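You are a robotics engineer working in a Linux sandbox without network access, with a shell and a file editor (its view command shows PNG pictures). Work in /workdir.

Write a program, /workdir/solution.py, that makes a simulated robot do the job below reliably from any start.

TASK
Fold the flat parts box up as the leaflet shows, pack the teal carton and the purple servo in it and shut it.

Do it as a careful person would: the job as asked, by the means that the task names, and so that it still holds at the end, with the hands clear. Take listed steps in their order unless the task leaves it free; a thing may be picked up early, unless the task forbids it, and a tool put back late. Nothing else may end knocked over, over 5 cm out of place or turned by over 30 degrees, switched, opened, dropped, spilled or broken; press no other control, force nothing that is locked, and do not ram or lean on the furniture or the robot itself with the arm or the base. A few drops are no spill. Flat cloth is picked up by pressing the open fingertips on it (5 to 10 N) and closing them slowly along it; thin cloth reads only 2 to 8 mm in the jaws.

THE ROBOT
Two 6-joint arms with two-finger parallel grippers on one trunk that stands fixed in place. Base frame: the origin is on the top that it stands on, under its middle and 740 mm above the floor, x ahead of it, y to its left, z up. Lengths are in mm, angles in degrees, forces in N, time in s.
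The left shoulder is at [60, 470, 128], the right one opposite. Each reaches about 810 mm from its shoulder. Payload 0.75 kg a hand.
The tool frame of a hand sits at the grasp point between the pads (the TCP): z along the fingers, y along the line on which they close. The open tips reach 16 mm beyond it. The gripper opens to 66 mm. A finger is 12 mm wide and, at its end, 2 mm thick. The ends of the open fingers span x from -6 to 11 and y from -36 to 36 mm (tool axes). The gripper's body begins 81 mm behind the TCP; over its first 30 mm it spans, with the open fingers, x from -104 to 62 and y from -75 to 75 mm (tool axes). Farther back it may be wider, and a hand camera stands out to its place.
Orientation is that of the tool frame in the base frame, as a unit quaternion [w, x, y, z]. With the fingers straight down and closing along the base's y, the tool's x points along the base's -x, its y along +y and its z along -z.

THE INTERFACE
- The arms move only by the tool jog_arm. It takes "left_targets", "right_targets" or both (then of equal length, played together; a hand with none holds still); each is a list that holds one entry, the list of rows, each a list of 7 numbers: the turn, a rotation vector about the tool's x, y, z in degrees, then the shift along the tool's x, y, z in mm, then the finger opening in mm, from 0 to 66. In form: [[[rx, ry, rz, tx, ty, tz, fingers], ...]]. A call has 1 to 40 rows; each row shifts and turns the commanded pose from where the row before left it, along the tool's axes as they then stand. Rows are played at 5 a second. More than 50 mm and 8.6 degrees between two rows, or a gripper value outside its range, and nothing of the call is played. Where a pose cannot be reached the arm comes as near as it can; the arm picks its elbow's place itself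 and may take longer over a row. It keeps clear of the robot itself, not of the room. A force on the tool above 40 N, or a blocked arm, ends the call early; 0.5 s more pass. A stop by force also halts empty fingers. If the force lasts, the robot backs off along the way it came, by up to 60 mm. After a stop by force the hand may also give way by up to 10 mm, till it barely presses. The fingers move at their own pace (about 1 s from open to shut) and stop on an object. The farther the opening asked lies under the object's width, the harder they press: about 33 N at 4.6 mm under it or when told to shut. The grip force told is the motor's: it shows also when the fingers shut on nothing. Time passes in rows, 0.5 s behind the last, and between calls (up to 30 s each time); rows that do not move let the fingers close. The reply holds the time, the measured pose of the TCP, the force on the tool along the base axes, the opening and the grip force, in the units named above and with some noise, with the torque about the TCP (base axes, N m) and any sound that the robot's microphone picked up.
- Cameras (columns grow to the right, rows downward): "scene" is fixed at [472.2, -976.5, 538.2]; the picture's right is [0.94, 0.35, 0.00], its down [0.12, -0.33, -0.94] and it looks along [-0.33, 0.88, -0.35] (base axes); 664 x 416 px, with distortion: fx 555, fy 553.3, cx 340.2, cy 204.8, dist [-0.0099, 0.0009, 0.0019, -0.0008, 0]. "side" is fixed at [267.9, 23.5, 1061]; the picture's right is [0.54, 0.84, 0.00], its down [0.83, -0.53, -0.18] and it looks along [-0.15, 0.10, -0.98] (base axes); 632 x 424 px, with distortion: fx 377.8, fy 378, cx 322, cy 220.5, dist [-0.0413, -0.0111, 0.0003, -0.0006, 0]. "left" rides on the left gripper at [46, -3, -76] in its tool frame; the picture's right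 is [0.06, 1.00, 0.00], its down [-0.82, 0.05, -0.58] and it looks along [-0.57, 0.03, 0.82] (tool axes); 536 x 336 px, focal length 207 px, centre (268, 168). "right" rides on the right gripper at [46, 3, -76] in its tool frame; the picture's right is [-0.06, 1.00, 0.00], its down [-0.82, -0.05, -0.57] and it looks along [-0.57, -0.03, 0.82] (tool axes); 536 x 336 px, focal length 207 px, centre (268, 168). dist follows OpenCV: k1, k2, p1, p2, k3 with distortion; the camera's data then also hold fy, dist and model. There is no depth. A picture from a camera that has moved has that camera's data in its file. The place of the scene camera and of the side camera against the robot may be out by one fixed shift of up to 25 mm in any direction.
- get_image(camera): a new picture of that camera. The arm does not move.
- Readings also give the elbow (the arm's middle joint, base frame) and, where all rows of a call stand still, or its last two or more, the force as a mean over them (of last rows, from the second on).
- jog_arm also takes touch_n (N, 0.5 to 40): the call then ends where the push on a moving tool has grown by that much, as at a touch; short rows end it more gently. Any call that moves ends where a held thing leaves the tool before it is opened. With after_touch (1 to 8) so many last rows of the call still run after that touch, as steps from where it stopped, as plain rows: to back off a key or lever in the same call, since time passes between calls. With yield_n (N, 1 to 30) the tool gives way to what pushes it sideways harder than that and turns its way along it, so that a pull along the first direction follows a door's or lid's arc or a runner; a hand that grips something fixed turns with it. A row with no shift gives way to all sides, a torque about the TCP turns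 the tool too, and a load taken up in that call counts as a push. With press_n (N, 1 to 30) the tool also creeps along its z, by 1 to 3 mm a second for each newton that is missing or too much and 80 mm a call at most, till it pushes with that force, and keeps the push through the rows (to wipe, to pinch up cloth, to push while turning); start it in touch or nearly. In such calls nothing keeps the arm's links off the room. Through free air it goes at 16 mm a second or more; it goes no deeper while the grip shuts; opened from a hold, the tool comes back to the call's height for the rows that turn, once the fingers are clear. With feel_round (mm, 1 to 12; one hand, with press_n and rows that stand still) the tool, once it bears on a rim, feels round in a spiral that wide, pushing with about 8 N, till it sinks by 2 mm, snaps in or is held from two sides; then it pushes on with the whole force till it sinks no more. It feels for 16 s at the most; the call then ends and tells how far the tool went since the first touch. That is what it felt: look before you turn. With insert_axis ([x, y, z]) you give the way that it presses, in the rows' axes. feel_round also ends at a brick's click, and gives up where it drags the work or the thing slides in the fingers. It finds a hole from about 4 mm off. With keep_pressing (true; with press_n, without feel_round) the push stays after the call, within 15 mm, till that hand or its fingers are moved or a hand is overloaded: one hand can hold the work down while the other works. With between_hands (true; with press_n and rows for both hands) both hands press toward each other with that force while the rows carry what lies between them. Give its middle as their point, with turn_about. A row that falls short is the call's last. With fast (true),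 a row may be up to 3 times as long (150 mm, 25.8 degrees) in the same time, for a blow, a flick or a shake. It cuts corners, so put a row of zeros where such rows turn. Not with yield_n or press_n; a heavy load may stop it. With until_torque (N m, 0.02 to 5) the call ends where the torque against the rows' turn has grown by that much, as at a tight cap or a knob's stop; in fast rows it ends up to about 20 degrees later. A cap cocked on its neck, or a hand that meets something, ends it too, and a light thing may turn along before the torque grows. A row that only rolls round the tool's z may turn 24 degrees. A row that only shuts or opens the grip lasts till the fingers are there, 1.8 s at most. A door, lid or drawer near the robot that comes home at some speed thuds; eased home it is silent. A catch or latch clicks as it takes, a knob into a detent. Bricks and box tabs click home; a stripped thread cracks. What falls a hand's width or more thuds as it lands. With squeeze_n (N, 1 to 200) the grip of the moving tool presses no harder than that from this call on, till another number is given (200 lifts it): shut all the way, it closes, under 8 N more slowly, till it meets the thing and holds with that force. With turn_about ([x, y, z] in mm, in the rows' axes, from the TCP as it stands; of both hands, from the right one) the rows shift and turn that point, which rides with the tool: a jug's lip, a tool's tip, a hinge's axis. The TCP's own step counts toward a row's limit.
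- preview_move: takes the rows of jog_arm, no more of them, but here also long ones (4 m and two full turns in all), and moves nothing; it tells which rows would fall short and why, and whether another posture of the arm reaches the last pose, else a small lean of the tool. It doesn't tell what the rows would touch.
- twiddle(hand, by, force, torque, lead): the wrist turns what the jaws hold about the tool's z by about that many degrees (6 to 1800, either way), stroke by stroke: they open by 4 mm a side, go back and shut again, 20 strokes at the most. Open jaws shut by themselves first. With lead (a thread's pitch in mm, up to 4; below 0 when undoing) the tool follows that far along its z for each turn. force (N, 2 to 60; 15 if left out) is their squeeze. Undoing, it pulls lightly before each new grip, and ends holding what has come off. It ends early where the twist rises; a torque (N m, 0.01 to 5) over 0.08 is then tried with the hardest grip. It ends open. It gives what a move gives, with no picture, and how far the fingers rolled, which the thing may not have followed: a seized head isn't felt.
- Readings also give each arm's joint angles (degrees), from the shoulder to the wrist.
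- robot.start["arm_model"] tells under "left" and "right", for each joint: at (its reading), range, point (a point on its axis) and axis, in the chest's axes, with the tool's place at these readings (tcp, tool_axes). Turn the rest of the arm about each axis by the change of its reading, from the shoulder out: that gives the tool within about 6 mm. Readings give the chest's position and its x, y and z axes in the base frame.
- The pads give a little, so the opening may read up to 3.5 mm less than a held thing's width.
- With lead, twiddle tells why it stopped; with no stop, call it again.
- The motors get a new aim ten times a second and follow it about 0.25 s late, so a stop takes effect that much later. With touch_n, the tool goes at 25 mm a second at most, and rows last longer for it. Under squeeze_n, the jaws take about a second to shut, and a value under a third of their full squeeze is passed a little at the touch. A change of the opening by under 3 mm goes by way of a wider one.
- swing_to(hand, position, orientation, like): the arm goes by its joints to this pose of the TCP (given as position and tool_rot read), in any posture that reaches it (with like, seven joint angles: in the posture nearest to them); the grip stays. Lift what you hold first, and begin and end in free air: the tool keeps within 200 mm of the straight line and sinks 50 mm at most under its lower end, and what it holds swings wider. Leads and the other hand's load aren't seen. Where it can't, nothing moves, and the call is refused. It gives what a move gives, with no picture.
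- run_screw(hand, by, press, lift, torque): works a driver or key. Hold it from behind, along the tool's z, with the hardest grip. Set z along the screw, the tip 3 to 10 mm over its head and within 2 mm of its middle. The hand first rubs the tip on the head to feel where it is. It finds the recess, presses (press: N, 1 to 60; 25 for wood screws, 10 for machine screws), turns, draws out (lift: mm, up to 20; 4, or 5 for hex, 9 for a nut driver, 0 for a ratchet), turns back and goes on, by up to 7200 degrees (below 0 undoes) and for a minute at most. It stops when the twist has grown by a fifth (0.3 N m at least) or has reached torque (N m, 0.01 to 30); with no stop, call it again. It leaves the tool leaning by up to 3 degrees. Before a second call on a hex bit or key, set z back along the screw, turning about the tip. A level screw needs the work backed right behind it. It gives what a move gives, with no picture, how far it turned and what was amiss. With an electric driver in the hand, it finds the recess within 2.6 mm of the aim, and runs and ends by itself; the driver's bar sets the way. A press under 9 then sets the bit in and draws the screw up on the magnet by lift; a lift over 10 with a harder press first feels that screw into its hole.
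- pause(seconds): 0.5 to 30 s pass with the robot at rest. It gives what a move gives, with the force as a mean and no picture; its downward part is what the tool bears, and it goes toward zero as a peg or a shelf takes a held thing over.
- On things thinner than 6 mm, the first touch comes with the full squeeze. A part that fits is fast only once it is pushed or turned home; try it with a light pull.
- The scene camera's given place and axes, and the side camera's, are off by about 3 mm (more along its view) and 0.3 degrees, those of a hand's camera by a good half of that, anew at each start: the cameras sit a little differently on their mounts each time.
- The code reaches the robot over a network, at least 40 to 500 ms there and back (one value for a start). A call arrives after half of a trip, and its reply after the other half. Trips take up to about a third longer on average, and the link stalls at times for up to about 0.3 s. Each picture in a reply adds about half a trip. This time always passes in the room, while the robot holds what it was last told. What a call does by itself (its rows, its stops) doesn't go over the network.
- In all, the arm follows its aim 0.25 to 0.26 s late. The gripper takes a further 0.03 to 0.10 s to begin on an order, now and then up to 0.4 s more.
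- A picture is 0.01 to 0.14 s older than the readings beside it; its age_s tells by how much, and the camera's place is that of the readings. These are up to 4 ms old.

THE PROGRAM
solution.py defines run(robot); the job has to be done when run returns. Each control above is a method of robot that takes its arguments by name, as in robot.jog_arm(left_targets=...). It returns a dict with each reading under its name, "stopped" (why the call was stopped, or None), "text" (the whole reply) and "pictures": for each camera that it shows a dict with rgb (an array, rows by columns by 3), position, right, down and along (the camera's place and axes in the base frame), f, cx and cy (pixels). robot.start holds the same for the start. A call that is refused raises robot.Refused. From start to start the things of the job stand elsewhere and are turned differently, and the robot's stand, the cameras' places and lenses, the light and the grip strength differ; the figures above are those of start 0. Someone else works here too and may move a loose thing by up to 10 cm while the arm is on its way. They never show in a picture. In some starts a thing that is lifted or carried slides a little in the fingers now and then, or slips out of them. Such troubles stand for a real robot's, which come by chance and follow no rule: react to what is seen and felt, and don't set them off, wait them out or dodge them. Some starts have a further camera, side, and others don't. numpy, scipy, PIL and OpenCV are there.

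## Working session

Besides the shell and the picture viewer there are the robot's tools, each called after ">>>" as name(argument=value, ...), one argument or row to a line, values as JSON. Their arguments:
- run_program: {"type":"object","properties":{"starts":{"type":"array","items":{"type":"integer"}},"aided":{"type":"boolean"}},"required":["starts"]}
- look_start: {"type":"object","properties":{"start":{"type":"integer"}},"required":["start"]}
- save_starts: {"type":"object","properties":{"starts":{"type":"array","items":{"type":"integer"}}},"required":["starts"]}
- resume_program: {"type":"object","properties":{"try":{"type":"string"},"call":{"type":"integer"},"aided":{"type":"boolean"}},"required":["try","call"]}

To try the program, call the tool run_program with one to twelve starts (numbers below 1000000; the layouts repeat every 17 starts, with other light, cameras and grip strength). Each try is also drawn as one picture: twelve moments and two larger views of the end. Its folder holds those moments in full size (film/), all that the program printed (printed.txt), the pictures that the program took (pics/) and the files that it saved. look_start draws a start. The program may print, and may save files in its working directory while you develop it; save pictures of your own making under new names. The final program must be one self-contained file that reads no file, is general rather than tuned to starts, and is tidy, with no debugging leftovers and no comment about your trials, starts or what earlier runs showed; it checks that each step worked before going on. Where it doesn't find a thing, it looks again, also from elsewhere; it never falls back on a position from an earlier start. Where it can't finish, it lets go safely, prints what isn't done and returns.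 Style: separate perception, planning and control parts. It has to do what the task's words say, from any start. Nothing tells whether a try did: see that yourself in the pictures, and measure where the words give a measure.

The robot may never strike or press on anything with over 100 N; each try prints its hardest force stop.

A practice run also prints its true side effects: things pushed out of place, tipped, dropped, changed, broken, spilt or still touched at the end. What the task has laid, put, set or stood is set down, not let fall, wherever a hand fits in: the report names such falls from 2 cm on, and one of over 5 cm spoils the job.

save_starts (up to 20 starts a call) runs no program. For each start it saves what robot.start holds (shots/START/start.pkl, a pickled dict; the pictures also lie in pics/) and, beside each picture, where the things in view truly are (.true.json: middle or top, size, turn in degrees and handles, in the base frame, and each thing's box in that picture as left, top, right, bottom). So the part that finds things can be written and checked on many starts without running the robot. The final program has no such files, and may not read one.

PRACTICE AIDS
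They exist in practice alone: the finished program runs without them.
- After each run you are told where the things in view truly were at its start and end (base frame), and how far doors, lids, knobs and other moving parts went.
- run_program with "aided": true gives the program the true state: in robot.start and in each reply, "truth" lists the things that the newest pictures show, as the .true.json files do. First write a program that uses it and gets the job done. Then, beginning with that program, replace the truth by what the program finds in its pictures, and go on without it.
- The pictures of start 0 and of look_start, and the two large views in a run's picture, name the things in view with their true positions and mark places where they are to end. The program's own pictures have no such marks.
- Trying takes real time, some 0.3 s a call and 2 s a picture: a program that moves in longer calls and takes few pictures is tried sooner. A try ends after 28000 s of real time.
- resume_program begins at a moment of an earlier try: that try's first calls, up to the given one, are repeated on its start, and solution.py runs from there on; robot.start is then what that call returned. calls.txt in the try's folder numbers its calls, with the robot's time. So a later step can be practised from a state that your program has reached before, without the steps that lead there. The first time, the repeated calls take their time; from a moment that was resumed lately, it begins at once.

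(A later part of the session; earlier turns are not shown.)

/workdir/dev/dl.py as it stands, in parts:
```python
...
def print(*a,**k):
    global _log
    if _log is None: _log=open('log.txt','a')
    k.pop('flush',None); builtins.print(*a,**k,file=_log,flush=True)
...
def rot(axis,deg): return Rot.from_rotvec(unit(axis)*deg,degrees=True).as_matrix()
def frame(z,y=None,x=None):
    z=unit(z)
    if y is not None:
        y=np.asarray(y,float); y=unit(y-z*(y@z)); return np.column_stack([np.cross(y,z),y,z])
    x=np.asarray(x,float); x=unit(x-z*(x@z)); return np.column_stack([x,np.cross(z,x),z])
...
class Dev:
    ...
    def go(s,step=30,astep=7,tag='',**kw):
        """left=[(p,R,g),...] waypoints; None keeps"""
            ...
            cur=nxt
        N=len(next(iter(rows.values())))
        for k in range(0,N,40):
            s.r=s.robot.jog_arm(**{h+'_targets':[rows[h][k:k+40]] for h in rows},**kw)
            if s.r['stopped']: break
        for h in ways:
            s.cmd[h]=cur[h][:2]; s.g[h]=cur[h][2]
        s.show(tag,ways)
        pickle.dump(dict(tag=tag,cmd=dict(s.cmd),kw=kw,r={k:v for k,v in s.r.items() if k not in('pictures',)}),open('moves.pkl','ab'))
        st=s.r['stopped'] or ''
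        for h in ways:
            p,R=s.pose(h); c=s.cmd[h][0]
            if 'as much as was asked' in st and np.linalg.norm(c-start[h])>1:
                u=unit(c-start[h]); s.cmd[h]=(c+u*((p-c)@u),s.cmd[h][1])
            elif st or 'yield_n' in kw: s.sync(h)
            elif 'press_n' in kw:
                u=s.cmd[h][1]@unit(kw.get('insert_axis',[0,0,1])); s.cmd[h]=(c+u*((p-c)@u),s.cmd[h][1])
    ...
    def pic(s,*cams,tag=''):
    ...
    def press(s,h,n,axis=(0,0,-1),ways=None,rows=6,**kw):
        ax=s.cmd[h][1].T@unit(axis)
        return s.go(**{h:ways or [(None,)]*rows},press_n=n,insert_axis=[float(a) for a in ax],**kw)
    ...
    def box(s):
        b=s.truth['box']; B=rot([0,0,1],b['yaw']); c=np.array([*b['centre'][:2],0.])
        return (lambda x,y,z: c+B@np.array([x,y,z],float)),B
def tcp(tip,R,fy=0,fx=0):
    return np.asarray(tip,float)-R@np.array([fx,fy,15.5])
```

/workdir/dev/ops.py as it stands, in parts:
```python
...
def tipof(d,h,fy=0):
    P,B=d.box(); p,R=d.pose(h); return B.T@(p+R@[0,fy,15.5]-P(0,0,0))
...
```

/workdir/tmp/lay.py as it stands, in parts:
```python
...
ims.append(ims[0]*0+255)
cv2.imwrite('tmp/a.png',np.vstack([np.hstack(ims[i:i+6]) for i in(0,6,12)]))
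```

View /workdir/tmp/m.png

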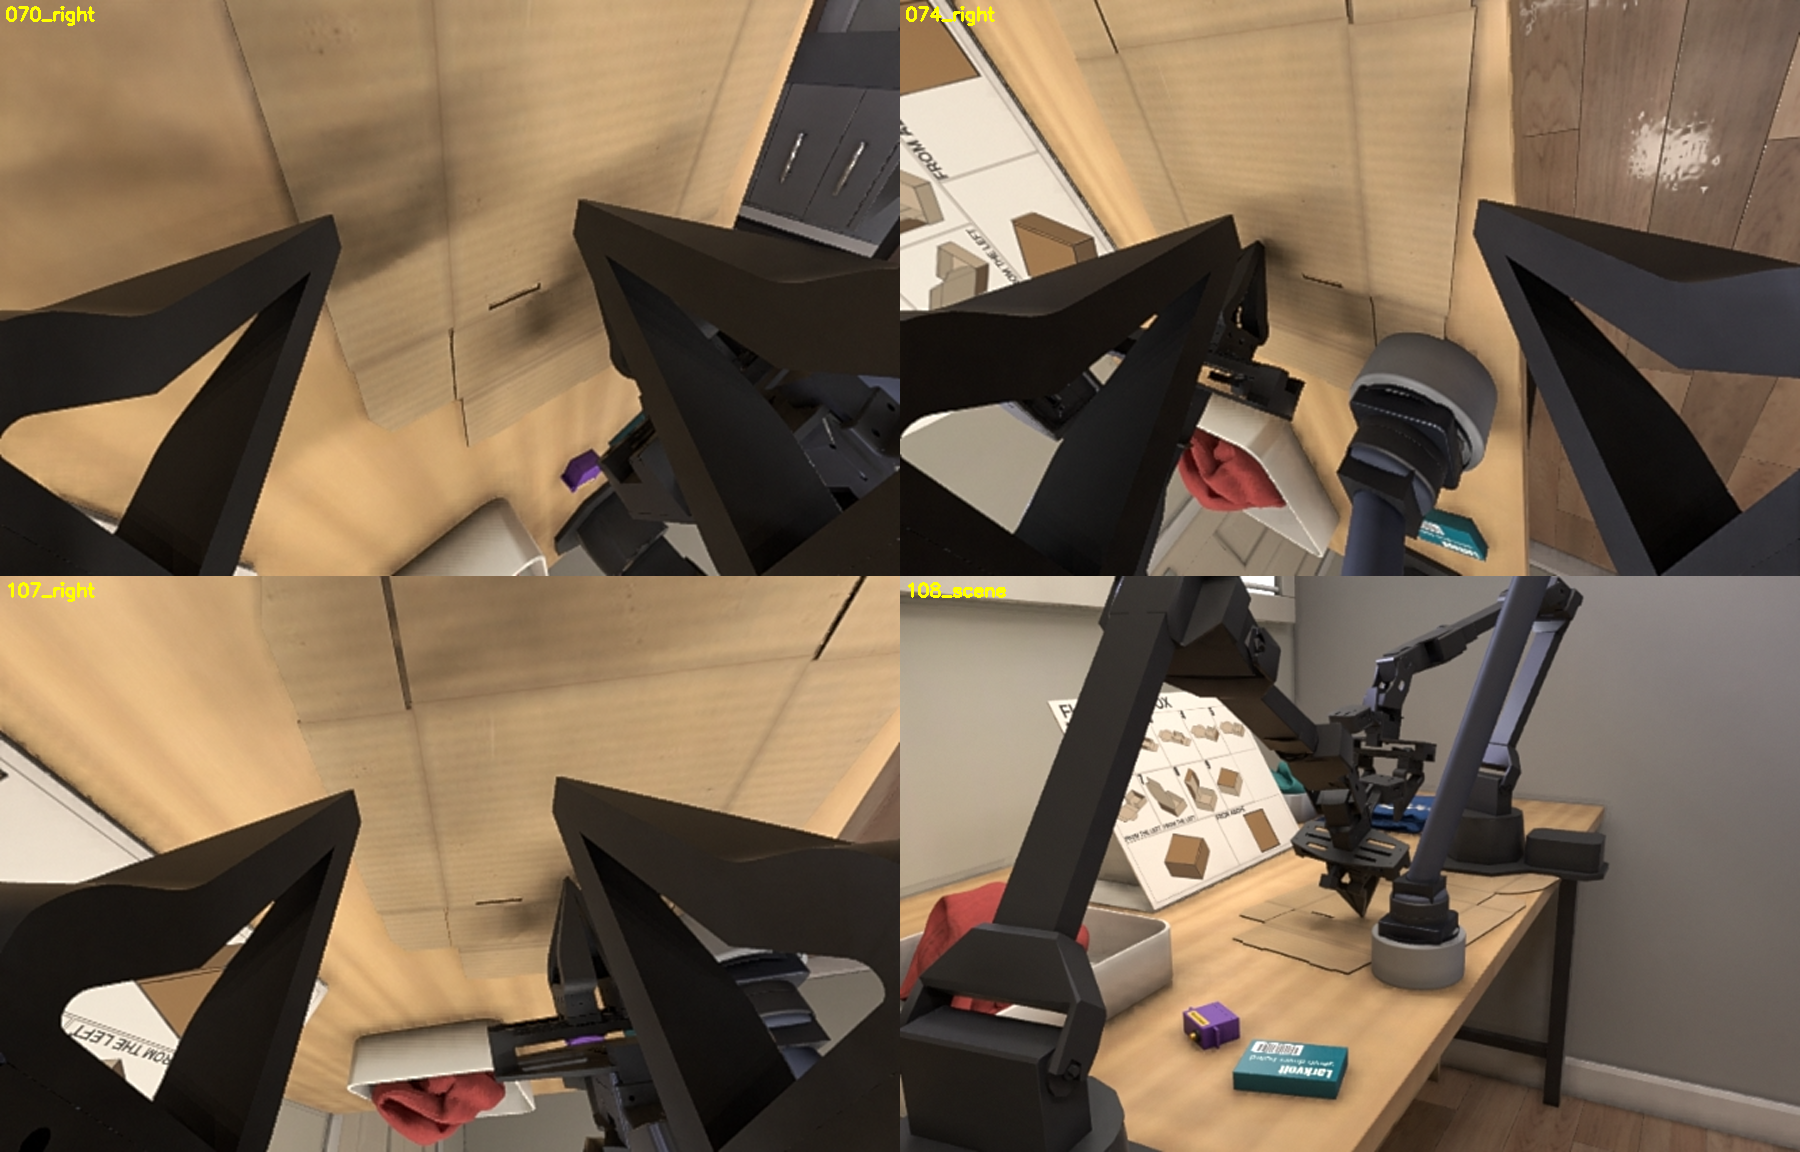

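```bash
cd /workdir; cat > dev/cam.py <<'E'
import numpy as np,cv2
def proj(c,P):
    d=P-c['position']; x=d@c['right']; y=d@c['down']; z=np.maximum(d@c['along'],1e-3); x=x/z; y=y/z
    if 'dist' in c:
        k1,k2,p1,p2,k3=c['dist']; r=np.minimum(x*x+y*y,1.5); f=1+k1*r+k2*r*r+k3*r**3
        x,y=x*f+2*p1*x*y+p2*(r+2*x*x),y*f+p1*(r+2*y*y)+2*p2*x*y
    return np.stack([c['f']*x+c['cx'],c.get('fy',c['f'])*y+c['cy']],-1)
def top(c,x0,x1,y0,y1,s,z=0):
    Y,X=np.meshgrid(np.arange(y1,y0,-s),np.arange(x0,x1,s),indexing='ij')
    uv=proj(c,np.stack([X,Y,0*X+z],-1)).astype(np.float32)-.5
    return cv2.remap(np.ascontiguousarray(c['rgb'][...,::-1]),uv[...,0],uv[...,1],cv2.INTER_LINEAR)
E
python3 - <<'E'
import sys,pickle; sys.path.insert(0,'dev')
from cam import *
ims=[]
for s in range(17):
    st=pickle.load(open(f'shots/{s}/start.pkl','rb'))
    im=top(st['pictures']['side'],-300,450,-500,500,2.5)
    for x in range(-200,301,50): cv2.line(im,((x+300)*2//5,130 if x%100==0 else 180),((x+300)*2//5,220),(255,0,0) if x else (0,0,255),1)
    cv2.putText(im,str(s),(5,20),0,.7,(0,255,255),2); ims.append(im)
ims.append(ims[0]*0)
cv2.imwrite('tmp/a.png',np.vstack([np.hstack(ims[i:i+6]) for i in(0,6,12)]))
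E
cat > solution.py <<'E'
import sys; sys.path.insert(0,'/workdir/dev')
from ops import *
def run(robot):
    d=Dev(robot); P,B=d.box(); N,F='right','left'; s=-1; Y=0
    RF=frame(B@[0,.47,-1],x=B@[0,-1,0])
    d.go(right=[(P(-150,20,150),frame(B@[.3,0,-1],x=B@[0,1,0]))],left=[(P(30,-150,230),RF,0)],step=45,tag='pre')
    d.go(left=[(tcp(P(30,-20,70),RF),),(tcp(P(30,-20,6),RF),)],tag='low')
    d.press(F,15,keep_pressing=True,rows=10,tag='hold')
    for tilt,push in((8,18),(45,18),(31,18)):
        R=frame(B@[-np.tan(np.radians(tilt))*s,0,-1],x=B@[0,1,0]); sg=np.sign(R[:,1]@B@[s,0,0])
        T=lambda x,z,g=66: (tcp(P(s*x,Y,z),R,sg*g/2),R,g)
        tip=lambda: tipof(d,N,sg*33)
        d.go(right=[T(158,40)],tag='over%d'%tilt); d.pic(N); P,B=d.box()
        d.go(right=[T(158,4)],tag='low'); d.press(N,4,rows=6,tag='table'); print(tip()); z=tip()[2]
        d.go(right=[T(150-push,z)],step=8,tag='edge'); print(tip()); d.pic(N)
        for dz in (8,12,16,20):
            d.go(right=[T(150-push,z+dz)],step=2,tag='up%d'%dz); print(tip()); d.pic(N)
        d.go(right=[T(170,25)],tag='off'); d.pic(N)
E
```

```text
(no output)
```

View /workdir/tmp/a.png

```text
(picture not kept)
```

>>> run_program(
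  starts=[12,29],
  aided=true,
)

```text
start 12: the program ran to its end; ended at 57 s after 51 calls; force stops 0; side effects: post box is still touched; picture: runs/013_start12/film.png
truly, at the start (base frame, mm): flat parts box middle [150.0, -128.0, 2.0], turned 172.0 degrees; teal carton middle [18.0, 239.0, 8.0], turned 15.0 degrees; flat parts box inside top [150.0, -130.0, 3.0], turned 172.0 degrees; purple servo middle [119.0, 213.0, 10.0], turned -28.0 degrees; red t-shirt middle [337.0, 247.0, 40.0]; flat parts box left side middle [270.0, -146.0, 2.0], turned to 0.0 degrees (shut 90.0, open 0.0); box leaflet middle [475.0, -232.0, 133.0], turned -89.0 degrees; flat parts box left front ear middle [285.0, -40.0, 2.0], turned to -0.0 degrees (shut 90.0, open 0.0); white basket middle [325.0, 265.0, 30.0], turned -90.0 degrees; flat parts box left back ear middle [254.0, -253.0, 2.0], turned to 0.0 degrees (shut 90.0, open 0.0); flat parts box front wall middle [167.0, -19.0, 2.0], turned to -0.0 degrees (shut 90.0, open 0.0); flat parts box wall top middle [171.0, 13.0, 2.0], turned to -0.0 degrees (shut 90.0, open 0.0); flat parts box inner wall middle [176.0, 45.0, 2.0], turned to -0.0 degrees (shut 90.0, open 0.0); flat parts box back wall middle [134.0, -238.0, 2.0], turned to -0.0 degrees (shut 90.0, open 0.0); flat parts box left lid wing middle [226.0, -362.0, 2.0], turned to 0.0 degrees (shut 90.0, open 0.0); flat parts box right side middle [31.0, -111.0, 2.0], turned to -0.0 degrees (shut 90.0, open 0.0)
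truly, at the end (base frame, mm): flat parts box middle [138.0, -140.0, 2.0], turned 167.0 degrees; teal carton middle [18.0, 239.0, 8.0], turned 15.0 degrees; flat parts box inside top [137.0, -142.0, 3.0], turned 167.0 degrees; purple servo middle [119.0, 213.0, 10.0], turned -28.0 degrees; flat parts box left side middle [255.0, -167.0, 2.0], turned to 0.4 degrees (shut 90.0, open 0.0); flat parts box front wall middle [163.0, -32.0, 2.0], turned to 0.0 degrees (shut 90.0, open 0.0); flat parts box right side middle [20.0, -112.0, 2.0], turned to 0.1 degrees (shut 90.0, open 0.0); flat parts box left front ear middle [279.0, -63.0, 2.0], turned to 0.0 degrees (shut 90.0, open 0.0); flat parts box right front ear middle [45.0, -8.0, 2.0], turned to 0.0 degrees (shut 90.0, open 0.0); flat parts box wall top middle [170.0, -1.0, 2.0], turned to -0.0 degrees (shut 90.0, open 0.0); flat parts box left back ear middle [230.0, -272.0, 2.0], turned to 0.1 degrees (shut 90.0, open 0.0); flat parts box back wall middle [112.0, -248.0, 2.0], turned to 0.0 degrees (shut 90.0, open 0.0); flat parts box inner wall middle [177.0, 31.0, 2.0], turned to -0.0 degrees (shut 90.0, open 0.0); flat parts box right back ear middle [-4.0, -217.0, 2.0], turned to 0.0 degrees (shut 90.0, open 0.0); box leaflet middle [477.0, -233.0, 133.0], turned -89.0 degrees; flat parts box left lid wing middle [194.0, -379.0, 2.0], turned to 0.0 degrees (shut 90.0, open 0.0)
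truly, parts that move: flat parts box left side turns from 90 (shut) to 0 (open) degrees: 0 at the start, 0 to 7 on the way, 0.4 at the end; flat parts box left front ear turns from 90 (shut) to 0 (open) degrees: -0 at the start, -0 to -0 on the way, 0 at the end; flat parts box left back ear turns from 90 (shut) to 0 (open) degrees: 0 at the start, 0 to 0.1 on the way, 0.1 at the end; flat parts box front wall turns from 90 (shut) to 0 (open) degrees: -0 at the start, -0 to -0 on the way, 0 at the end; flat parts box wall top turns from 90 (shut) to 0 (open) degrees: -0 at the start, -0 to -0 on the way, -0 at the end; flat parts box inner wall turns from 90 (shut) to 0 (open) degrees: -0 at the start, -0 to -0 on the way, -0 at the end; flat parts box back wall turns from 90 (shut) to 0 (open) degrees: -0 at the start, -0 to -0 on the way, 0 at the end; flat parts box left lid wing turns from 90 (shut) to 0 (open) degrees: 0 at the start, 0 to 0 on the way, 0 at the end

start 29: the program ran to its end; ended at 59 s after 51 calls; force stops 0; side effects: post box is still touched; picture: runs/013_start29/film.png
truly, at the start (base frame, mm): flat parts box middle [150.0, -128.0, 2.0], turned 172.0 degrees; teal carton middle [18.0, 239.0, 8.0], turned 15.0 degrees; flat parts box inside top [150.0, -130.0, 3.0], turned 172.0 degrees; purple servo middle [119.0, 213.0, 10.0], turned -28.0 degrees; flat parts box left front ear middle [285.0, -40.0, 2.0], turned to -0.0 degrees (shut 90.0, open 0.0); flat parts box left side middle [270.0, -146.0, 2.0], turned to 0.0 degrees (shut 90.0, open 0.0); red t-shirt middle [337.0, 247.0, 40.0]; box leaflet middle [475.0, -232.0, 133.0], turned -89.0 degrees; white basket middle [325.0, 265.0, 30.0], turned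 -90.0 degrees; flat parts box left back ear middle [254.0, -253.0, 2.0], turned to 0.0 degrees (shut 90.0, open 0.0); flat parts box front wall middle [167.0, -19.0, 2.0], turned to -0.0 degrees (shut 90.0, open 0.0); flat parts box wall top middle [171.0, 13.0, 2.0], turned to -0.0 degrees (shut 90.0, open 0.0); flat parts box inner wall middle [176.0, 45.0, 2.0], turned to -0.0 degrees (shut 90.0, open 0.0); flat parts box back wall middle [134.0, -238.0, 2.0], turned to -0.0 degrees (shut 90.0, open 0.0); flat parts box left lid wing middle [226.0, -362.0, 2.0], turned to 0.0 degrees (shut 90.0, open 0.0); flat parts box right front ear middle [47.0, -4.0, 2.0], turned to -0.0 degrees (shut 90.0, open 0.0)
truly, at the end (base frame, mm): flat parts box middle [136.0, -139.0, 2.0], turned 167.0 degrees; teal carton middle [18.0, 239.0, 8.0], turned 15.0 degrees; flat parts box inside top [136.0, -141.0, 3.0], turned 167.0 degrees; purple servo middle [119.0, 213.0, 10.0], turned -28.0 degrees; flat parts box left side middle [254.0, -167.0, 2.0], turned to 0.0 degrees (shut 90.0, open 0.0); flat parts box front wall middle [162.0, -31.0, 2.0], turned to 0.0 degrees (shut 90.0, open 0.0); flat parts box right side middle [19.0, -111.0, 2.0], turned to 0.1 degrees (shut 90.0, open 0.0); flat parts box left front ear middle [278.0, -62.0, 2.0], turned to 0.0 degrees (shut 90.0, open 0.0); flat parts box right front ear middle [44.0, -7.0, 2.0], turned to 0.0 degrees (shut 90.0, open 0.0); flat parts box wall top middle [169.0, 0.0, 2.0], turned to -0.0 degrees (shut 90.0, open 0.0); flat parts box left back ear middle [229.0, -272.0, 2.0], turned to 0.1 degrees (shut 90.0, open 0.0); flat parts box back wall middle [111.0, -247.0, 2.0], turned to 0.0 degrees (shut 90.0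, open 0.0); flat parts box inner wall middle [177.0, 31.0, 2.0], turned to -0.0 degrees (shut 90.0, open 0.0); flat parts box right back ear middle [-6.0, -216.0, 2.0], turned to 0.1 degrees (shut 90.0, open 0.0); box leaflet middle [476.0, -232.0, 133.0], turned -89.0 degrees; flat parts box left lid wing middle [192.0, -378.0, 2.0], turned to 0.0 degrees (shut 90.0, open 0.0)
truly, parts that move: flat parts box left front ear turns from 90 (shut) to 0 (open) degrees: -0 at the start, -0 to -0 on the way, 0 at the end; flat parts box left side turns from 90 (shut) to 0 (open) degrees: 0 at the start, 0 to 7.4 on the way, 0 at the end; flat parts box left back ear turns from 90 (shut) to 0 (open) degrees: 0 at the start, 0 to 0.2 on the way, 0.1 at the end; flat parts box front wall turns from 90 (shut) to 0 (open) degrees: -0 at the start, -0 to 0.1 on the way, 0 at the end; flat parts box wall top turns from 90 (shut) to 0 (open) degrees: -0 at the start, -0 to -0 on the way, -0 at the end; flat parts box inner wall turns from 90 (shut) to 0 (open) degrees: -0 at the start, -0 to -0 on the way, -0 at the end; flat parts box back wall turns from 90 (shut) to 0 (open) degrees: -0 at the start, -0 to -0 on the way, 0 at the end; flat parts box left lid wing turns from 90 (shut) to 0 (open) degrees: 0 at the start, 0 to 0 on the way, 0 at the end
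```

```bash
cd /workdir; for r in runs/013* runs/014*; do echo $r; grep -v 'pre\|low\|over' $r/log.txt | sed 's/ dr\[[^]]*\]//; s/ g[0-9.]*\/.*//; s/right p\[[^]]*\]//' | tr '\n' ' ' | sed 's/\[\([0-9.]*|\)/\n[\1/g'; done
```

```text
runs/013_start12

[9.3|13] hold left p[ 128.  -103.    21.7] dp[ 4.  -5.5  1.7] F[-1.   3.4 16.1]    PIC 1  ([151.0, -135.0, 2.0], 172.0, 0) {} 
[14.6|24] table  dp[ 2.2  2.7 -4. ] F[0.2 0.  9.5] [-159.9   -3.2    0.2] 
[16.1|27] edge  dp[21.  -2.3 -0.8] F[14.8  5.7  5. ] [-153.6   -0.6    0.1]    PIC 2  ([151.0, -135.0, 2.0], 172.0, 0) {} 
[18.2|33] up8  dp[17.3 -5.7 -8.4] F[12.1  2.9 -5.2] [-150.2    3.9    0.2]    PIC 3  ([147.0, -136.0, 2.0], 171.0, 0) {} 
[19.9|36] up12  dp[ 16.3  -7.  -10.7] F[11.8  4.6 -7. ] [-153.2    1.2    1.8]    PIC 4  ([146.0, -137.0, 2.0], 170.0, 0) {'left side': 2.0} 
[21.5|40] up16  dp[ 15.3  -8.2 -11.4] F[ 9.3  1.5 -7.9] [-153.2   -1.2    5. ]    PIC 5  ([145.0, -137.0, 2.0], 170.0, 0) {'left side': 4.7} 
[23.1|44] up20  dp[ 14.3  -9.1 -13.3] F[ 7.7 -0.8 -8.9] [-153.3   -0.2    7. ]    PIC 6  ([145.0, -137.0, 2.0], 170.0, 0) {'left side': 7.0} 
[24.7|47] off  dp[-0.8 -0.3 -4. ] F[-6.3 -7.4  0. ]    PIC 7  ([145.0, -137.0, 2.0], 170.0, 0) {}    PIC 8  ([145.0, -137.0, 2.0], 170.0, 0) {} 
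[30.7|57] table  dp[0.5 3.2 0.9] F[-2.8 -2.2  8. ] [-158.2   -4.     5. ] 
[32.3|60] edge  dp[20.2 -3.4 -0.2] F[17.5  5.5  8. ] [-153.3   -1.     5.1]    PIC 9  ([145.0, -138.0, 2.0], 170.0, 0) {} 
[34.3|63] up8  dp[17.4 -6.  -8.2] F[14.1  2.5 -2.1] [-150.7    1.8    5.1]    PIC 10  ([144.0, -138.0, 2.0], 169.0, 0) {} 
[35.9|66] up12  dp[ 16.4  -7.3 -11.8] F[13.7  2.7 -6.4] [-150.8    0.8    5.4]    PIC 11  ([143.0, -138.0, 2.0], 169.0, 0) {} 
[37.6|70] up16  dp[ 15.6  -7.6 -12.8] F[13.7  4.  -7.2] [-151.     1.2    8.4]    PIC 12  ([142.0, -138.0, 2.0], 169.0, 0) {'left side': 2.3} 
[39.2|73] up20  dp[ 14.6  -8.6 -13.2] F[12.   1.5 -7.9] [-151.     2.3   11.9]    PIC 13  ([141.0, -138.0, 2.0], 169.0, 0) {'left side': 5.6} 
[40.8|77] off  dp[-1.6  0.6 -4.3] F[-9.7 -6.5  1.8]    PIC 14  ([141.0, -139.0, 2.0], 168.0, 0) {}    PIC 15  ([141.0, -139.0, 2.0], 168.0, 0) {} 
[46.2|89] table  dp[ 1.3  2.1 -1.1] F[ 2.4 -0.4  7.9] [-159.    -2.8    3. ] 
[47.8|92] edge  dp[21.  -4.  -0.4] F[13.1  5.1  3.5] [-154.    -0.8    3.1]    PIC 16  ([141.0, -139.0, 2.0], 168.0, 0) {} 
[49.8|97] up8  dp[17.7 -5.3 -8.5] F[12.9  4.  -3.1] [-151.     1.4    2.9]    PIC 17  ([140.0, -139.0, 2.0], 168.0, 0) {} 
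[51.5|102] up12  dp[ 16.   -7.2 -11.3] F[12.8  2.9 -6.2] [-150.4    3.8    3.9]    PIC 18  ([139.0, -140.0, 2.0], 167.0, 0) {'left side': 1.1} 
[53.1|106] up16  dp[ 14.9  -8.2 -12.1] F[10.4  1.4 -8. ] [-150.4    1.4    7.2]    PIC 19  ([138.0, -140.0, 2.0], 167.0, 0) {'left side': 4.5} 
[54.7|110] up20  dp[ -0.1  -0.5 -12.2] F[ 4.6  5.4 -6.4] [-134.6   -3.4   10.8]    PIC 20  ([138.0, -140.0, 2.0], 167.0, 0) {} 
[56.3|113] off  dp[-0.9  0.2 -3.8] F[-8.5 -5.1 -0.5]    PIC 21  ([138.0, -140.0, 2.0], 167.0, 0) {} runs/013_start29

[9.4|13] hold left p[ 128.  -104.2   21.5] dp[ 4.  -6.7  1.5] F[-0.5  5.5 16. ]    PIC 1  ([151.0, -134.0, 2.0], 172.0, 0) {} 
[14.8|24] table  dp[ 1.2  2.5 -3.7] F[-1.  -0.1  9.4] [-158.9   -2.8    0.4] 
[16.4|27] edge  dp[20.8 -2.3 -1.1] F[13.7  5.6  6. ] [-153.5   -0.6    0.1]    PIC 2  ([151.0, -134.0, 2.0], 172.0, 0) {} 
[18.5|32] up8  dp[17.5 -5.2 -8.7] F[12.7  4.3 -3.7] [-150.4    3.3    0.3]    PIC 3  ([147.0, -135.0, 2.0], 171.0, 0) {} 
[20.3|37] up12  dp[ 15.6  -7.  -12.1] F[11.1  2.9 -7.1] [-152.5    1.3    0.6]    PIC 4  ([146.0, -136.0, 2.0], 170.0, 0) {'left side': 1.3} 
[22.0|41] up16  dp[ 14.4  -8.5 -12.2] F[ 9.1  0.  -7.6] [-152.4   -0.7    4.5]    PIC 5  ([144.0, -136.0, 2.0], 170.0, 0) {'left side': 4.1} 
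[23.7|45] up20  dp[ 13.6  -8.9 -13.2] F[ 9.2 -0.9 -9. ] [-153.6   -0.5    7.4]    PIC 6  ([144.0, -137.0, 2.0], 170.0, 0) {'left side': 7.3} 
[25.4|49] off  dp[-1.2 -0.1 -4.9] F[-5.6 -7.6  0.2]    PIC 7  ([144.0, -137.0, 2.0], 170.0, 0) {}    PIC 8  ([144.0, -137.0, 2.0], 170.0, 0) {} 
[31.6|60] table  dp[0.5 4.2 0.9] F[1.9 1.3 7.9] [-157.9   -5.     5. ] 
[33.3|62] edge  dp[18.1 -4.2 -0.2] F[16.6  5.2  7.5] [-151.1    0.7    5. ]    PIC 9  ([143.0, -137.0, 2.0], 169.0, 0) {} 
[35.4|65] up8  dp[16.9 -5.6 -8.1] F[16.4  4.4 -3.6] [-151.1   -0.3    5.1]    PIC 10  ([142.0, -137.0, 2.0], 169.0, 0) {} 
[37.1|69] up12  dp[ 16.2  -7.2 -11.4] F[14.7  4.2 -6.6] [-151.6    1.5    5.8]    PIC 11  ([141.0, -137.0, 2.0], 169.0, 0) {} 
[38.8|72] up16  dp[ 15.2  -8.  -13.4] F[ 9.6  0.  -7.1] [-151.6    2.5    7.7]    PIC 12  ([141.0, -138.0, 2.0], 168.0, 0) {'left side': 1.6} 
[40.5|75] up20  dp[ 14.6  -8.  -13.7] F[ 9.3  0.1 -6.5] [-150.8   -1.    11.4]    PIC 13  ([140.0, -138.0, 2.0], 168.0, 0) {'left side': 5.3} 
[42.2|79] off  dp[-1.3  1.2 -3.8] F[-10.4  -6.    1.7]    PIC 14  ([140.0, -138.0, 2.0], 168.0, 0) {}    PIC 15  ([140.0, -138.0, 2.0], 168.0, 0) {} 
[47.9|90] table  dp[ 1.5  1.4 -1.2] F[2.2 1.3 7.9] [-159.3   -2.     2.9] 
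[49.5|94] edge  dp[18.8 -4.5 -0.1] F[16.   4.8  7.1] [-152.1    0.1    3.4]    PIC 16  ([140.0, -138.0, 2.0], 168.0, 0) {} 
[51.7|99] up8  dp[17.1 -6.3 -8. ] F[13.5  3.5 -3.6] [-150.6    2.7    3.3]    PIC 17  ([139.0, -138.0, 2.0], 168.0, 0) {} 
[53.4|103] up12  dp[ 15.7  -7.8 -10.4] F[12.3  2.4 -6.2] [-150.4    4.5    4.8]    PIC 18  ([137.0, -139.0, 2.0], 167.0, 0) {'left side': 2.2} 
[55.1|107] up16  dp[ 14.4  -8.5 -11.3] F[10.5  0.8 -7. ] [-151.     1.6    7.9]    PIC 19  ([137.0, -139.0, 2.0], 167.0, 0) {'left side': 3.2} 
[56.8|111] up20  dp[ 13.9  -9.1 -12.3] F[ 9.5 -0.6 -8.3] [-150.6    2.2   10.8]    PIC 20  ([136.0, -139.0, 2.0], 167.0, 0) {'left side': 6.1} 
[58.5|115] off  dp[-1.5  0.1 -3.5] F[-7.5 -5.9  0.4]    PIC 21  ([136.0, -139.0, 2.0], 167.0, 0) {} runs/014*grep: runs/014*/log.txt: No such file or directory
```

```bash
cd /workdir; cat > solution.py <<'E'
import sys; sys.path.insert(0,'/workdir/dev')
from ops import *
def run(robot):
    d=Dev(robot); P,B=d.box(); c=P(0,0,0); m=1 if c[1]<0 else -1
    N,F=('right','left') if m>0 else ('left','right')
    pickle.dump(robot.start['arm_model'],open('arm.pkl','wb'))
    rng=np.random.default_rng(int(abs(c[0])))
    Q=lambda x,y,z: np.array([x,m*y,z],float)
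    up=lambda h: d.go(**{h:[(np.array([*d.cmd[h][0][:2],330.]),)]})
    up(N); up(F)
    Rn=frame([0,0,-1],x=Q(0,-1,0)); Rf=frame([0,0,-1],x=Q(0,1,0))
    d.go(**{F:[(Q(170,200,300),Rf)]},step=45); d.go(**{N:[(Q(170,-200,300),Rn)]},step=45)
    for h,R0,ys in((N,Rn,(-260,-130)),(F,Rf,(-110,-20))):
        for i in range(14):
            R=rot([0,1,0],rng.uniform(-22,22))@rot([m if h==N else -m,0,0],rng.uniform(0,25) if h==N else rng.uniform(20,40))@rot([0,0,1],rng.uniform(-70,70))@R0
            p=Q(rng.uniform(135,200),rng.uniform(*ys),rng.uniform(70,260))
            d.go(**{h:[(p,R)]+[(None,)]*3},step=45,tag='cal'); d.pic(h)
        d.go(**{h:[(Q(200,-330 if h==N else 200,330),R0)]},step=45)
E
```

```text
(no output)
```

>>> run_program(
  starts=[0,25,44],
  aided=true,
)

```text
start 0: the program ran to its end; ended at 99 s after 62 calls; force stops 1, the hardest at 40 N; side effects: none; picture: runs/014_start0/film.png
truly, at the start (base frame, mm): flat parts box middle [28.0, 209.0, 2.0], turned -16.0 degrees; teal carton middle [113.0, -177.0, 8.0], turned -47.0 degrees; flat parts box inside top [28.0, 210.0, 3.0], turned -16.0 degrees; purple servo middle [115.0, -29.0, 10.0], turned -61.0 degrees; flat parts box right front ear middle [115.0, 72.0, 2.0], turned to -0.0 degrees (shut 90.0, open 0.0); flat parts box right side middle [144.0, 176.0, 2.0], turned to -0.0 degrees (shut 90.0, open 0.0); flat parts box right lid wing middle [192.0, 391.0, 2.0], turned to 0.0 degrees (shut 90.0, open 0.0); flat parts box lid flap middle [113.0, 514.0, 2.0], turned to 0.0 degrees (shut 90.0, open 0.0); flat parts box right back ear middle [173.0, 280.0, 2.0], turned to 0.0 degrees (shut 90.0, open 0.0); flat parts box lid middle [86.0, 417.0, 2.0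], turned to 0.0 degrees (shut 90.0, open 0.0); flat parts box front wall middle [-2.0, 102.0, 2.0], turned to -0.0 degrees (shut 90.0, open 0.0); flat parts box wall top middle [-11.0, 71.0, 2.0], turned to -0.0 degrees (shut 90.0, open 0.0); flat parts box inner wall middle [-20.0, 40.0, 2.0], turned to -0.0 degrees (shut 90.0, open 0.0); flat parts box back wall middle [57.0, 315.0, 2.0], turned to -0.0 degrees (shut 90.0, open 0.0); flat parts box left lid wing middle [-19.0, 450.0, 2.0], turned to 0.0 degrees (shut 90.0, open 0.0)
truly, at the end (base frame, mm): flat parts box middle [28.0, 209.0, 2.0], turned -16.0 degrees; teal carton middle [113.0, -177.0, 8.0], turned -47.0 degrees; flat parts box inside top [28.0, 210.0, 3.0], turned -16.0 degrees; purple servo middle [115.0, -29.0, 10.0], turned -61.0 degrees; flat parts box right back ear middle [173.0, 280.0, 2.0], turned to 0.0 degrees (shut 90.0, open 0.0); flat parts box right lid wing middle [192.0, 391.0, 2.0], turned to 0.0 degrees (shut 90.0, open 0.0); flat parts box back wall middle [57.0, 315.0, 2.0], turned to -0.0 degrees (shut 90.0, open 0.0); flat parts box lid middle [86.0, 417.0, 2.0], turned to 0.0 degrees (shut 90.0, open 0.0); flat parts box right side middle [144.0, 176.0, 2.0], turned to -0.0 degrees (shut 90.0, open 0.0); flat parts box lid flap middle [113.0, 514.0, 2.0], turned to 0.0 degrees (shut 90.0, open 0.0); flat parts box left lid wing middle [-19.0, 450.0, 2.0], turned to 0.0 degrees (shut 90.0, open 0.0); flat parts box left back ear middle [-60.0, 345.0, 2.0], turned to 0.0 degrees (shut 90.0, open 0.0); flat parts box right front ear middle [115.0, 72.0, 2.0], turned to -0.0 degrees (shut 90.0, open 0.0); flat parts box left side middle [-89.0, 241.0, 2.0], turned to 0.0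 degrees (shut 90.0, open 0.0); flat parts box front wall middle [-2.0, 102.0, 2.0], turned to -0.0 degrees (shut 90.0, open 0.0)
truly, parts that move: flat parts box right front ear turns from 90 (shut) to 0 (open) degrees: -0 at the start, -0 to -0 on the way, -0 at the end; flat parts box right side turns from 90 (shut) to 0 (open) degrees: -0 at the start, -0 to -0 on the way, -0 at the end; flat parts box right lid wing turns from 90 (shut) to 0 (open) degrees: 0 at the start, 0 to 0 on the way, 0 at the end; flat parts box lid flap turns from 90 (shut) to 0 (open) degrees: 0 at the start, 0 to 0 on the way, 0 at the end; flat parts box right back ear turns from 90 (shut) to 0 (open) degrees: 0 at the start, 0 to 0 on the way, 0 at the end; flat parts box lid turns from 90 (shut) to 0 (open) degrees: 0 at the start, 0 to 0 on the way, 0 at the end; flat parts box front wall turns from 90 (shut) to 0 (open) degrees: -0 at the start, -0 to -0 on the way, -0 at the end; flat parts box wall top turns from 90 (shut) to 0 (open) degrees: -0 at the start, -0 to -0 on the way, -0 at the end

start 25: the program ran to its end; ended at 106 s after 62 calls; force stops 0; side effects: none; picture: runs/014_start25/film.png
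truly, at the start (base frame, mm): flat parts box middle [158.0, -139.0, 2.0], turned 165.0 degrees; teal carton middle [1.0, 168.0, 8.0], turned 103.0 degrees; flat parts box inside top [158.0, -140.0, 3.0], turned 165.0 degrees; purple servo middle [161.0, 150.0, 10.0], turned -47.0 degrees; flat parts box left front ear middle [302.0, -65.0, 2.0], turned to -0.0 degrees (shut 90.0, open 0.0); flat parts box left side middle [275.0, -169.0, 2.0], turned to 0.0 degrees (shut 90.0, open 0.0); red t-shirt middle [337.0, 247.0, 40.0]; flat parts box front wall middle [186.0, -32.0, 2.0], turned to -0.0 degrees (shut 90.0, open 0.0); flat parts box wall top middle [194.0, 0.0, 2.0], turned to -0.0 degrees (shut 90.0, open 0.0); box leaflet middle [460.0, -190.0, 133.0], turned -84.0 degrees; flat parts box inner wall middle [202.0, 31.0, 2.0], turned to -0.0 degrees (shut 90.0, open 0.0); white basket middle [325.0, 265.0, 30.0], turned -90.0 degrees; flat parts box left back ear middle [248.0, -273.0, 2.0], turned to 0.0 degrees (shut 90.0, open 0.0); flat parts box back wall middle [130.0, -246.0, 2.0], turned to -0.0 degrees (shut 90.0, open 0.0); flat parts box right front ear middle [69.0, -4.0, 2.0], turned to -0.0 degrees (shut 90.0, open 0.0); flat parts box right side middle [41.0, -109.0, 2.0], turned to -0.0 degrees (shut 90.0, open 0.0)
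truly, at the end (base frame, mm): flat parts box middle [158.0, -139.0, 2.0], turned 165.0 degrees; teal carton middle [1.0, 168.0, 8.0], turned 103.0 degrees; flat parts box inside top [158.0, -140.0, 3.0], turned 165.0 degrees; purple servo middle [161.0, 150.0, 10.0], turned -47.0 degrees; red t-shirt middle [337.0, 247.0, 40.0]; flat parts box left lid wing middle [209.0, -379.0, 2.0], turned to 0.0 degrees (shut 90.0, open 0.0); flat parts box left back ear middle [248.0, -273.0, 2.0], turned to 0.0 degrees (shut 90.0, open 0.0); flat parts box lid middle [104.0, -348.0, 2.0], turned to 0.0 degrees (shut 90.0, open 0.0); flat parts box back wall middle [130.0, -246.0, 2.0], turned to -0.0 degrees (shut 90.0, open 0.0); white basket middle [325.0, 265.0, 30.0], turned -90.0 degrees; flat parts box inner wall middle [202.0, 31.0, 2.0], turned to -0.0 degrees (shut 90.0, open 0.0); flat parts box left side middle [275.0, -169.0, 2.0], turned to 0.0 degrees (shut 90.0, open 0.0); flat parts box wall top middle [194.0, 0.0, 2.0], turned to -0.0 degrees (shut 90.0, open 0.0); box leaflet middle [460.0, -190.0, 133.0], turned -84.0 degrees; flat parts box right lid wing middle [-3.0, -324.0, 2.0], turned to 0.0 degrees (shut 90.0, open 0.0); flat parts box right back ear middle [15.0, -213.0, 2.0], turned to 0.0 degrees (shut 90.0, open 0.0)
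truly, parts that move: flat parts box left front ear turns from 90 (shut) to 0 (open) degrees: -0 at the start, -0 to -0 on the way, -0 at the end; flat parts box left side turns from 90 (shut) to 0 (open) degrees: 0 at the start, 0 to 0 on the way, 0 at the end; flat parts box front wall turns from 90 (shut) to 0 (open) degrees: -0 at the start, -0 to -0 on the way, -0 at the end; flat parts box wall top turns from 90 (shut) to 0 (open) degrees: -0 at the start, -0 to -0 on the way, -0 at the end; flat parts box inner wall turns from 90 (shut) to 0 (open) degrees: -0 at the start, -0 to -0 on the way, -0 at the end; flat parts box left back ear turns from 90 (shut) to 0 (open) degrees: 0 at the start, 0 to 0 on the way, 0 at the end; flat parts box back wall turns from 90 (shut) to 0 (open) degrees: -0 at the start, -0 to -0 on the way, -0 at the end; flat parts box right front ear turns from 90 (shut) to 0 (open) degrees: -0 at the start, -0 to -0 on the way, -0 at the end

start 44: the program ran to its end; ended at 112 s after 62 calls; force stops 0; side effects: none; picture: runs/014_start44/film.png
truly, at the start (base frame, mm): flat parts box middle [100.0, -156.0, 2.0], turned -177.0 degrees; teal carton middle [80.0, 209.0, 8.0], turned -31.0 degrees; flat parts box inside top [100.0, -157.0, 3.0], turned -177.0 degrees; purple servo middle [123.0, 84.0, 10.0], turned -149.0 degrees; box leaflet middle [481.0, -187.0, 133.0], turned -102.0 degrees; flat parts box left side middle [220.0, -150.0, 2.0], turned to 0.0 degrees (shut 90.0, open 0.0); red t-shirt middle [337.0, 247.0, 40.0]; flat parts box left back ear middle [225.0, -258.0, 2.0], turned to 0.0 degrees (shut 90.0, open 0.0); flat parts box left front ear middle [216.0, -43.0, 2.0], turned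 to -0.0 degrees (shut 90.0, open 0.0); white basket middle [325.0, 265.0, 30.0], turned -90.0 degrees; flat parts box left lid wing middle [219.0, -370.0, 2.0], turned to 0.0 degrees (shut 90.0, open 0.0); flat parts box back wall middle [105.0, -266.0, 2.0], turned to -0.0 degrees (shut 90.0, open 0.0); flat parts box front wall middle [95.0, -45.0, 2.0], turned to -0.0 degrees (shut 90.0, open 0.0); flat parts box wall top middle [94.0, -13.0, 2.0], turned to -0.0 degrees (shut 90.0, open 0.0); flat parts box inner wall middle [92.0, 19.0, 2.0], turned to -0.0 degrees (shut 90.0, open 0.0); flat parts box lid middle [109.0, -372.0, 2.0], turned to 0.0 degrees (shut 90.0, open 0.0)
truly, at the end (base frame, mm): flat parts box middle [100.0, -156.0, 2.0], turned -177.0 degrees; teal carton middle [80.0, 209.0, 8.0], turned -31.0 degrees; flat parts box inside top [100.0, -157.0, 3.0], turned -177.0 degrees; purple servo middle [123.0, 84.0, 10.0], turned -149.0 degrees; red t-shirt middle [337.0, 247.0, 40.0]; flat parts box left lid wing middle [219.0, -370.0, 2.0], turned to 0.0 degrees (shut 90.0, open 0.0); flat parts box left back ear middle [225.0, -258.0, 2.0], turned to 0.0 degrees (shut 90.0, open 0.0); white basket middle [325.0, 265.0, 30.0], turned -90.0 degrees; flat parts box lid middle [109.0, -372.0, 2.0], turned to 0.0 degrees (shut 90.0, open 0.0); flat parts box back wall middle [105.0, -266.0, 2.0], turned to -0.0 degrees (shut 90.0, open 0.0); flat parts box lid flap middle [114.0, -472.0, 2.0], turned to 0.0 degrees (shut 90.0, open 0.0); flat parts box left side middle [220.0, -150.0, 2.0], turned to 0.0 degrees (shut 90.0, open 0.0); flat parts box inner wall middle [92.0, 19.0, 2.0], turned to -0.0 degrees (shut 90.0, open 0.0); flat parts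 box right lid wing middle [0.0, -380.0, 2.0], turned to 0.0 degrees (shut 90.0, open 0.0); box leaflet middle [481.0, -187.0, 133.0], turned -102.0 degrees; flat parts box wall top middle [94.0, -13.0, 2.0], turned to -0.0 degrees (shut 90.0, open 0.0)
truly, parts that move: flat parts box left side turns from 90 (shut) to 0 (open) degrees: 0 at the start, 0 to 0 on the way, 0 at the end; flat parts box left back ear turns from 90 (shut) to 0 (open) degrees: 0 at the start, 0 to 0 on the way, 0 at the end; flat parts box left front ear turns from 90 (shut) to 0 (open) degrees: -0 at the start, -0 to -0 on the way, -0 at the end; flat parts box left lid wing turns from 90 (shut) to 0 (open) degrees: 0 at the start, 0 to 0 on the way, 0 at the end; flat parts box back wall turns from 90 (shut) to 0 (open) degrees: -0 at the start, -0 to -0 on the way, -0 at the end; flat parts box front wall turns from 90 (shut) to 0 (open) degrees: -0 at the start, -0 to -0 on the way, -0 at the end; flat parts box wall top turns from 90 (shut) to 0 (open) degrees: -0 at the start, -0 to -0 on the way, -0 at the end; flat parts box inner wall turns from 90 (shut) to 0 (open) degrees: -0 at the start, -0 to -0 on the way, -0 at the end
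```

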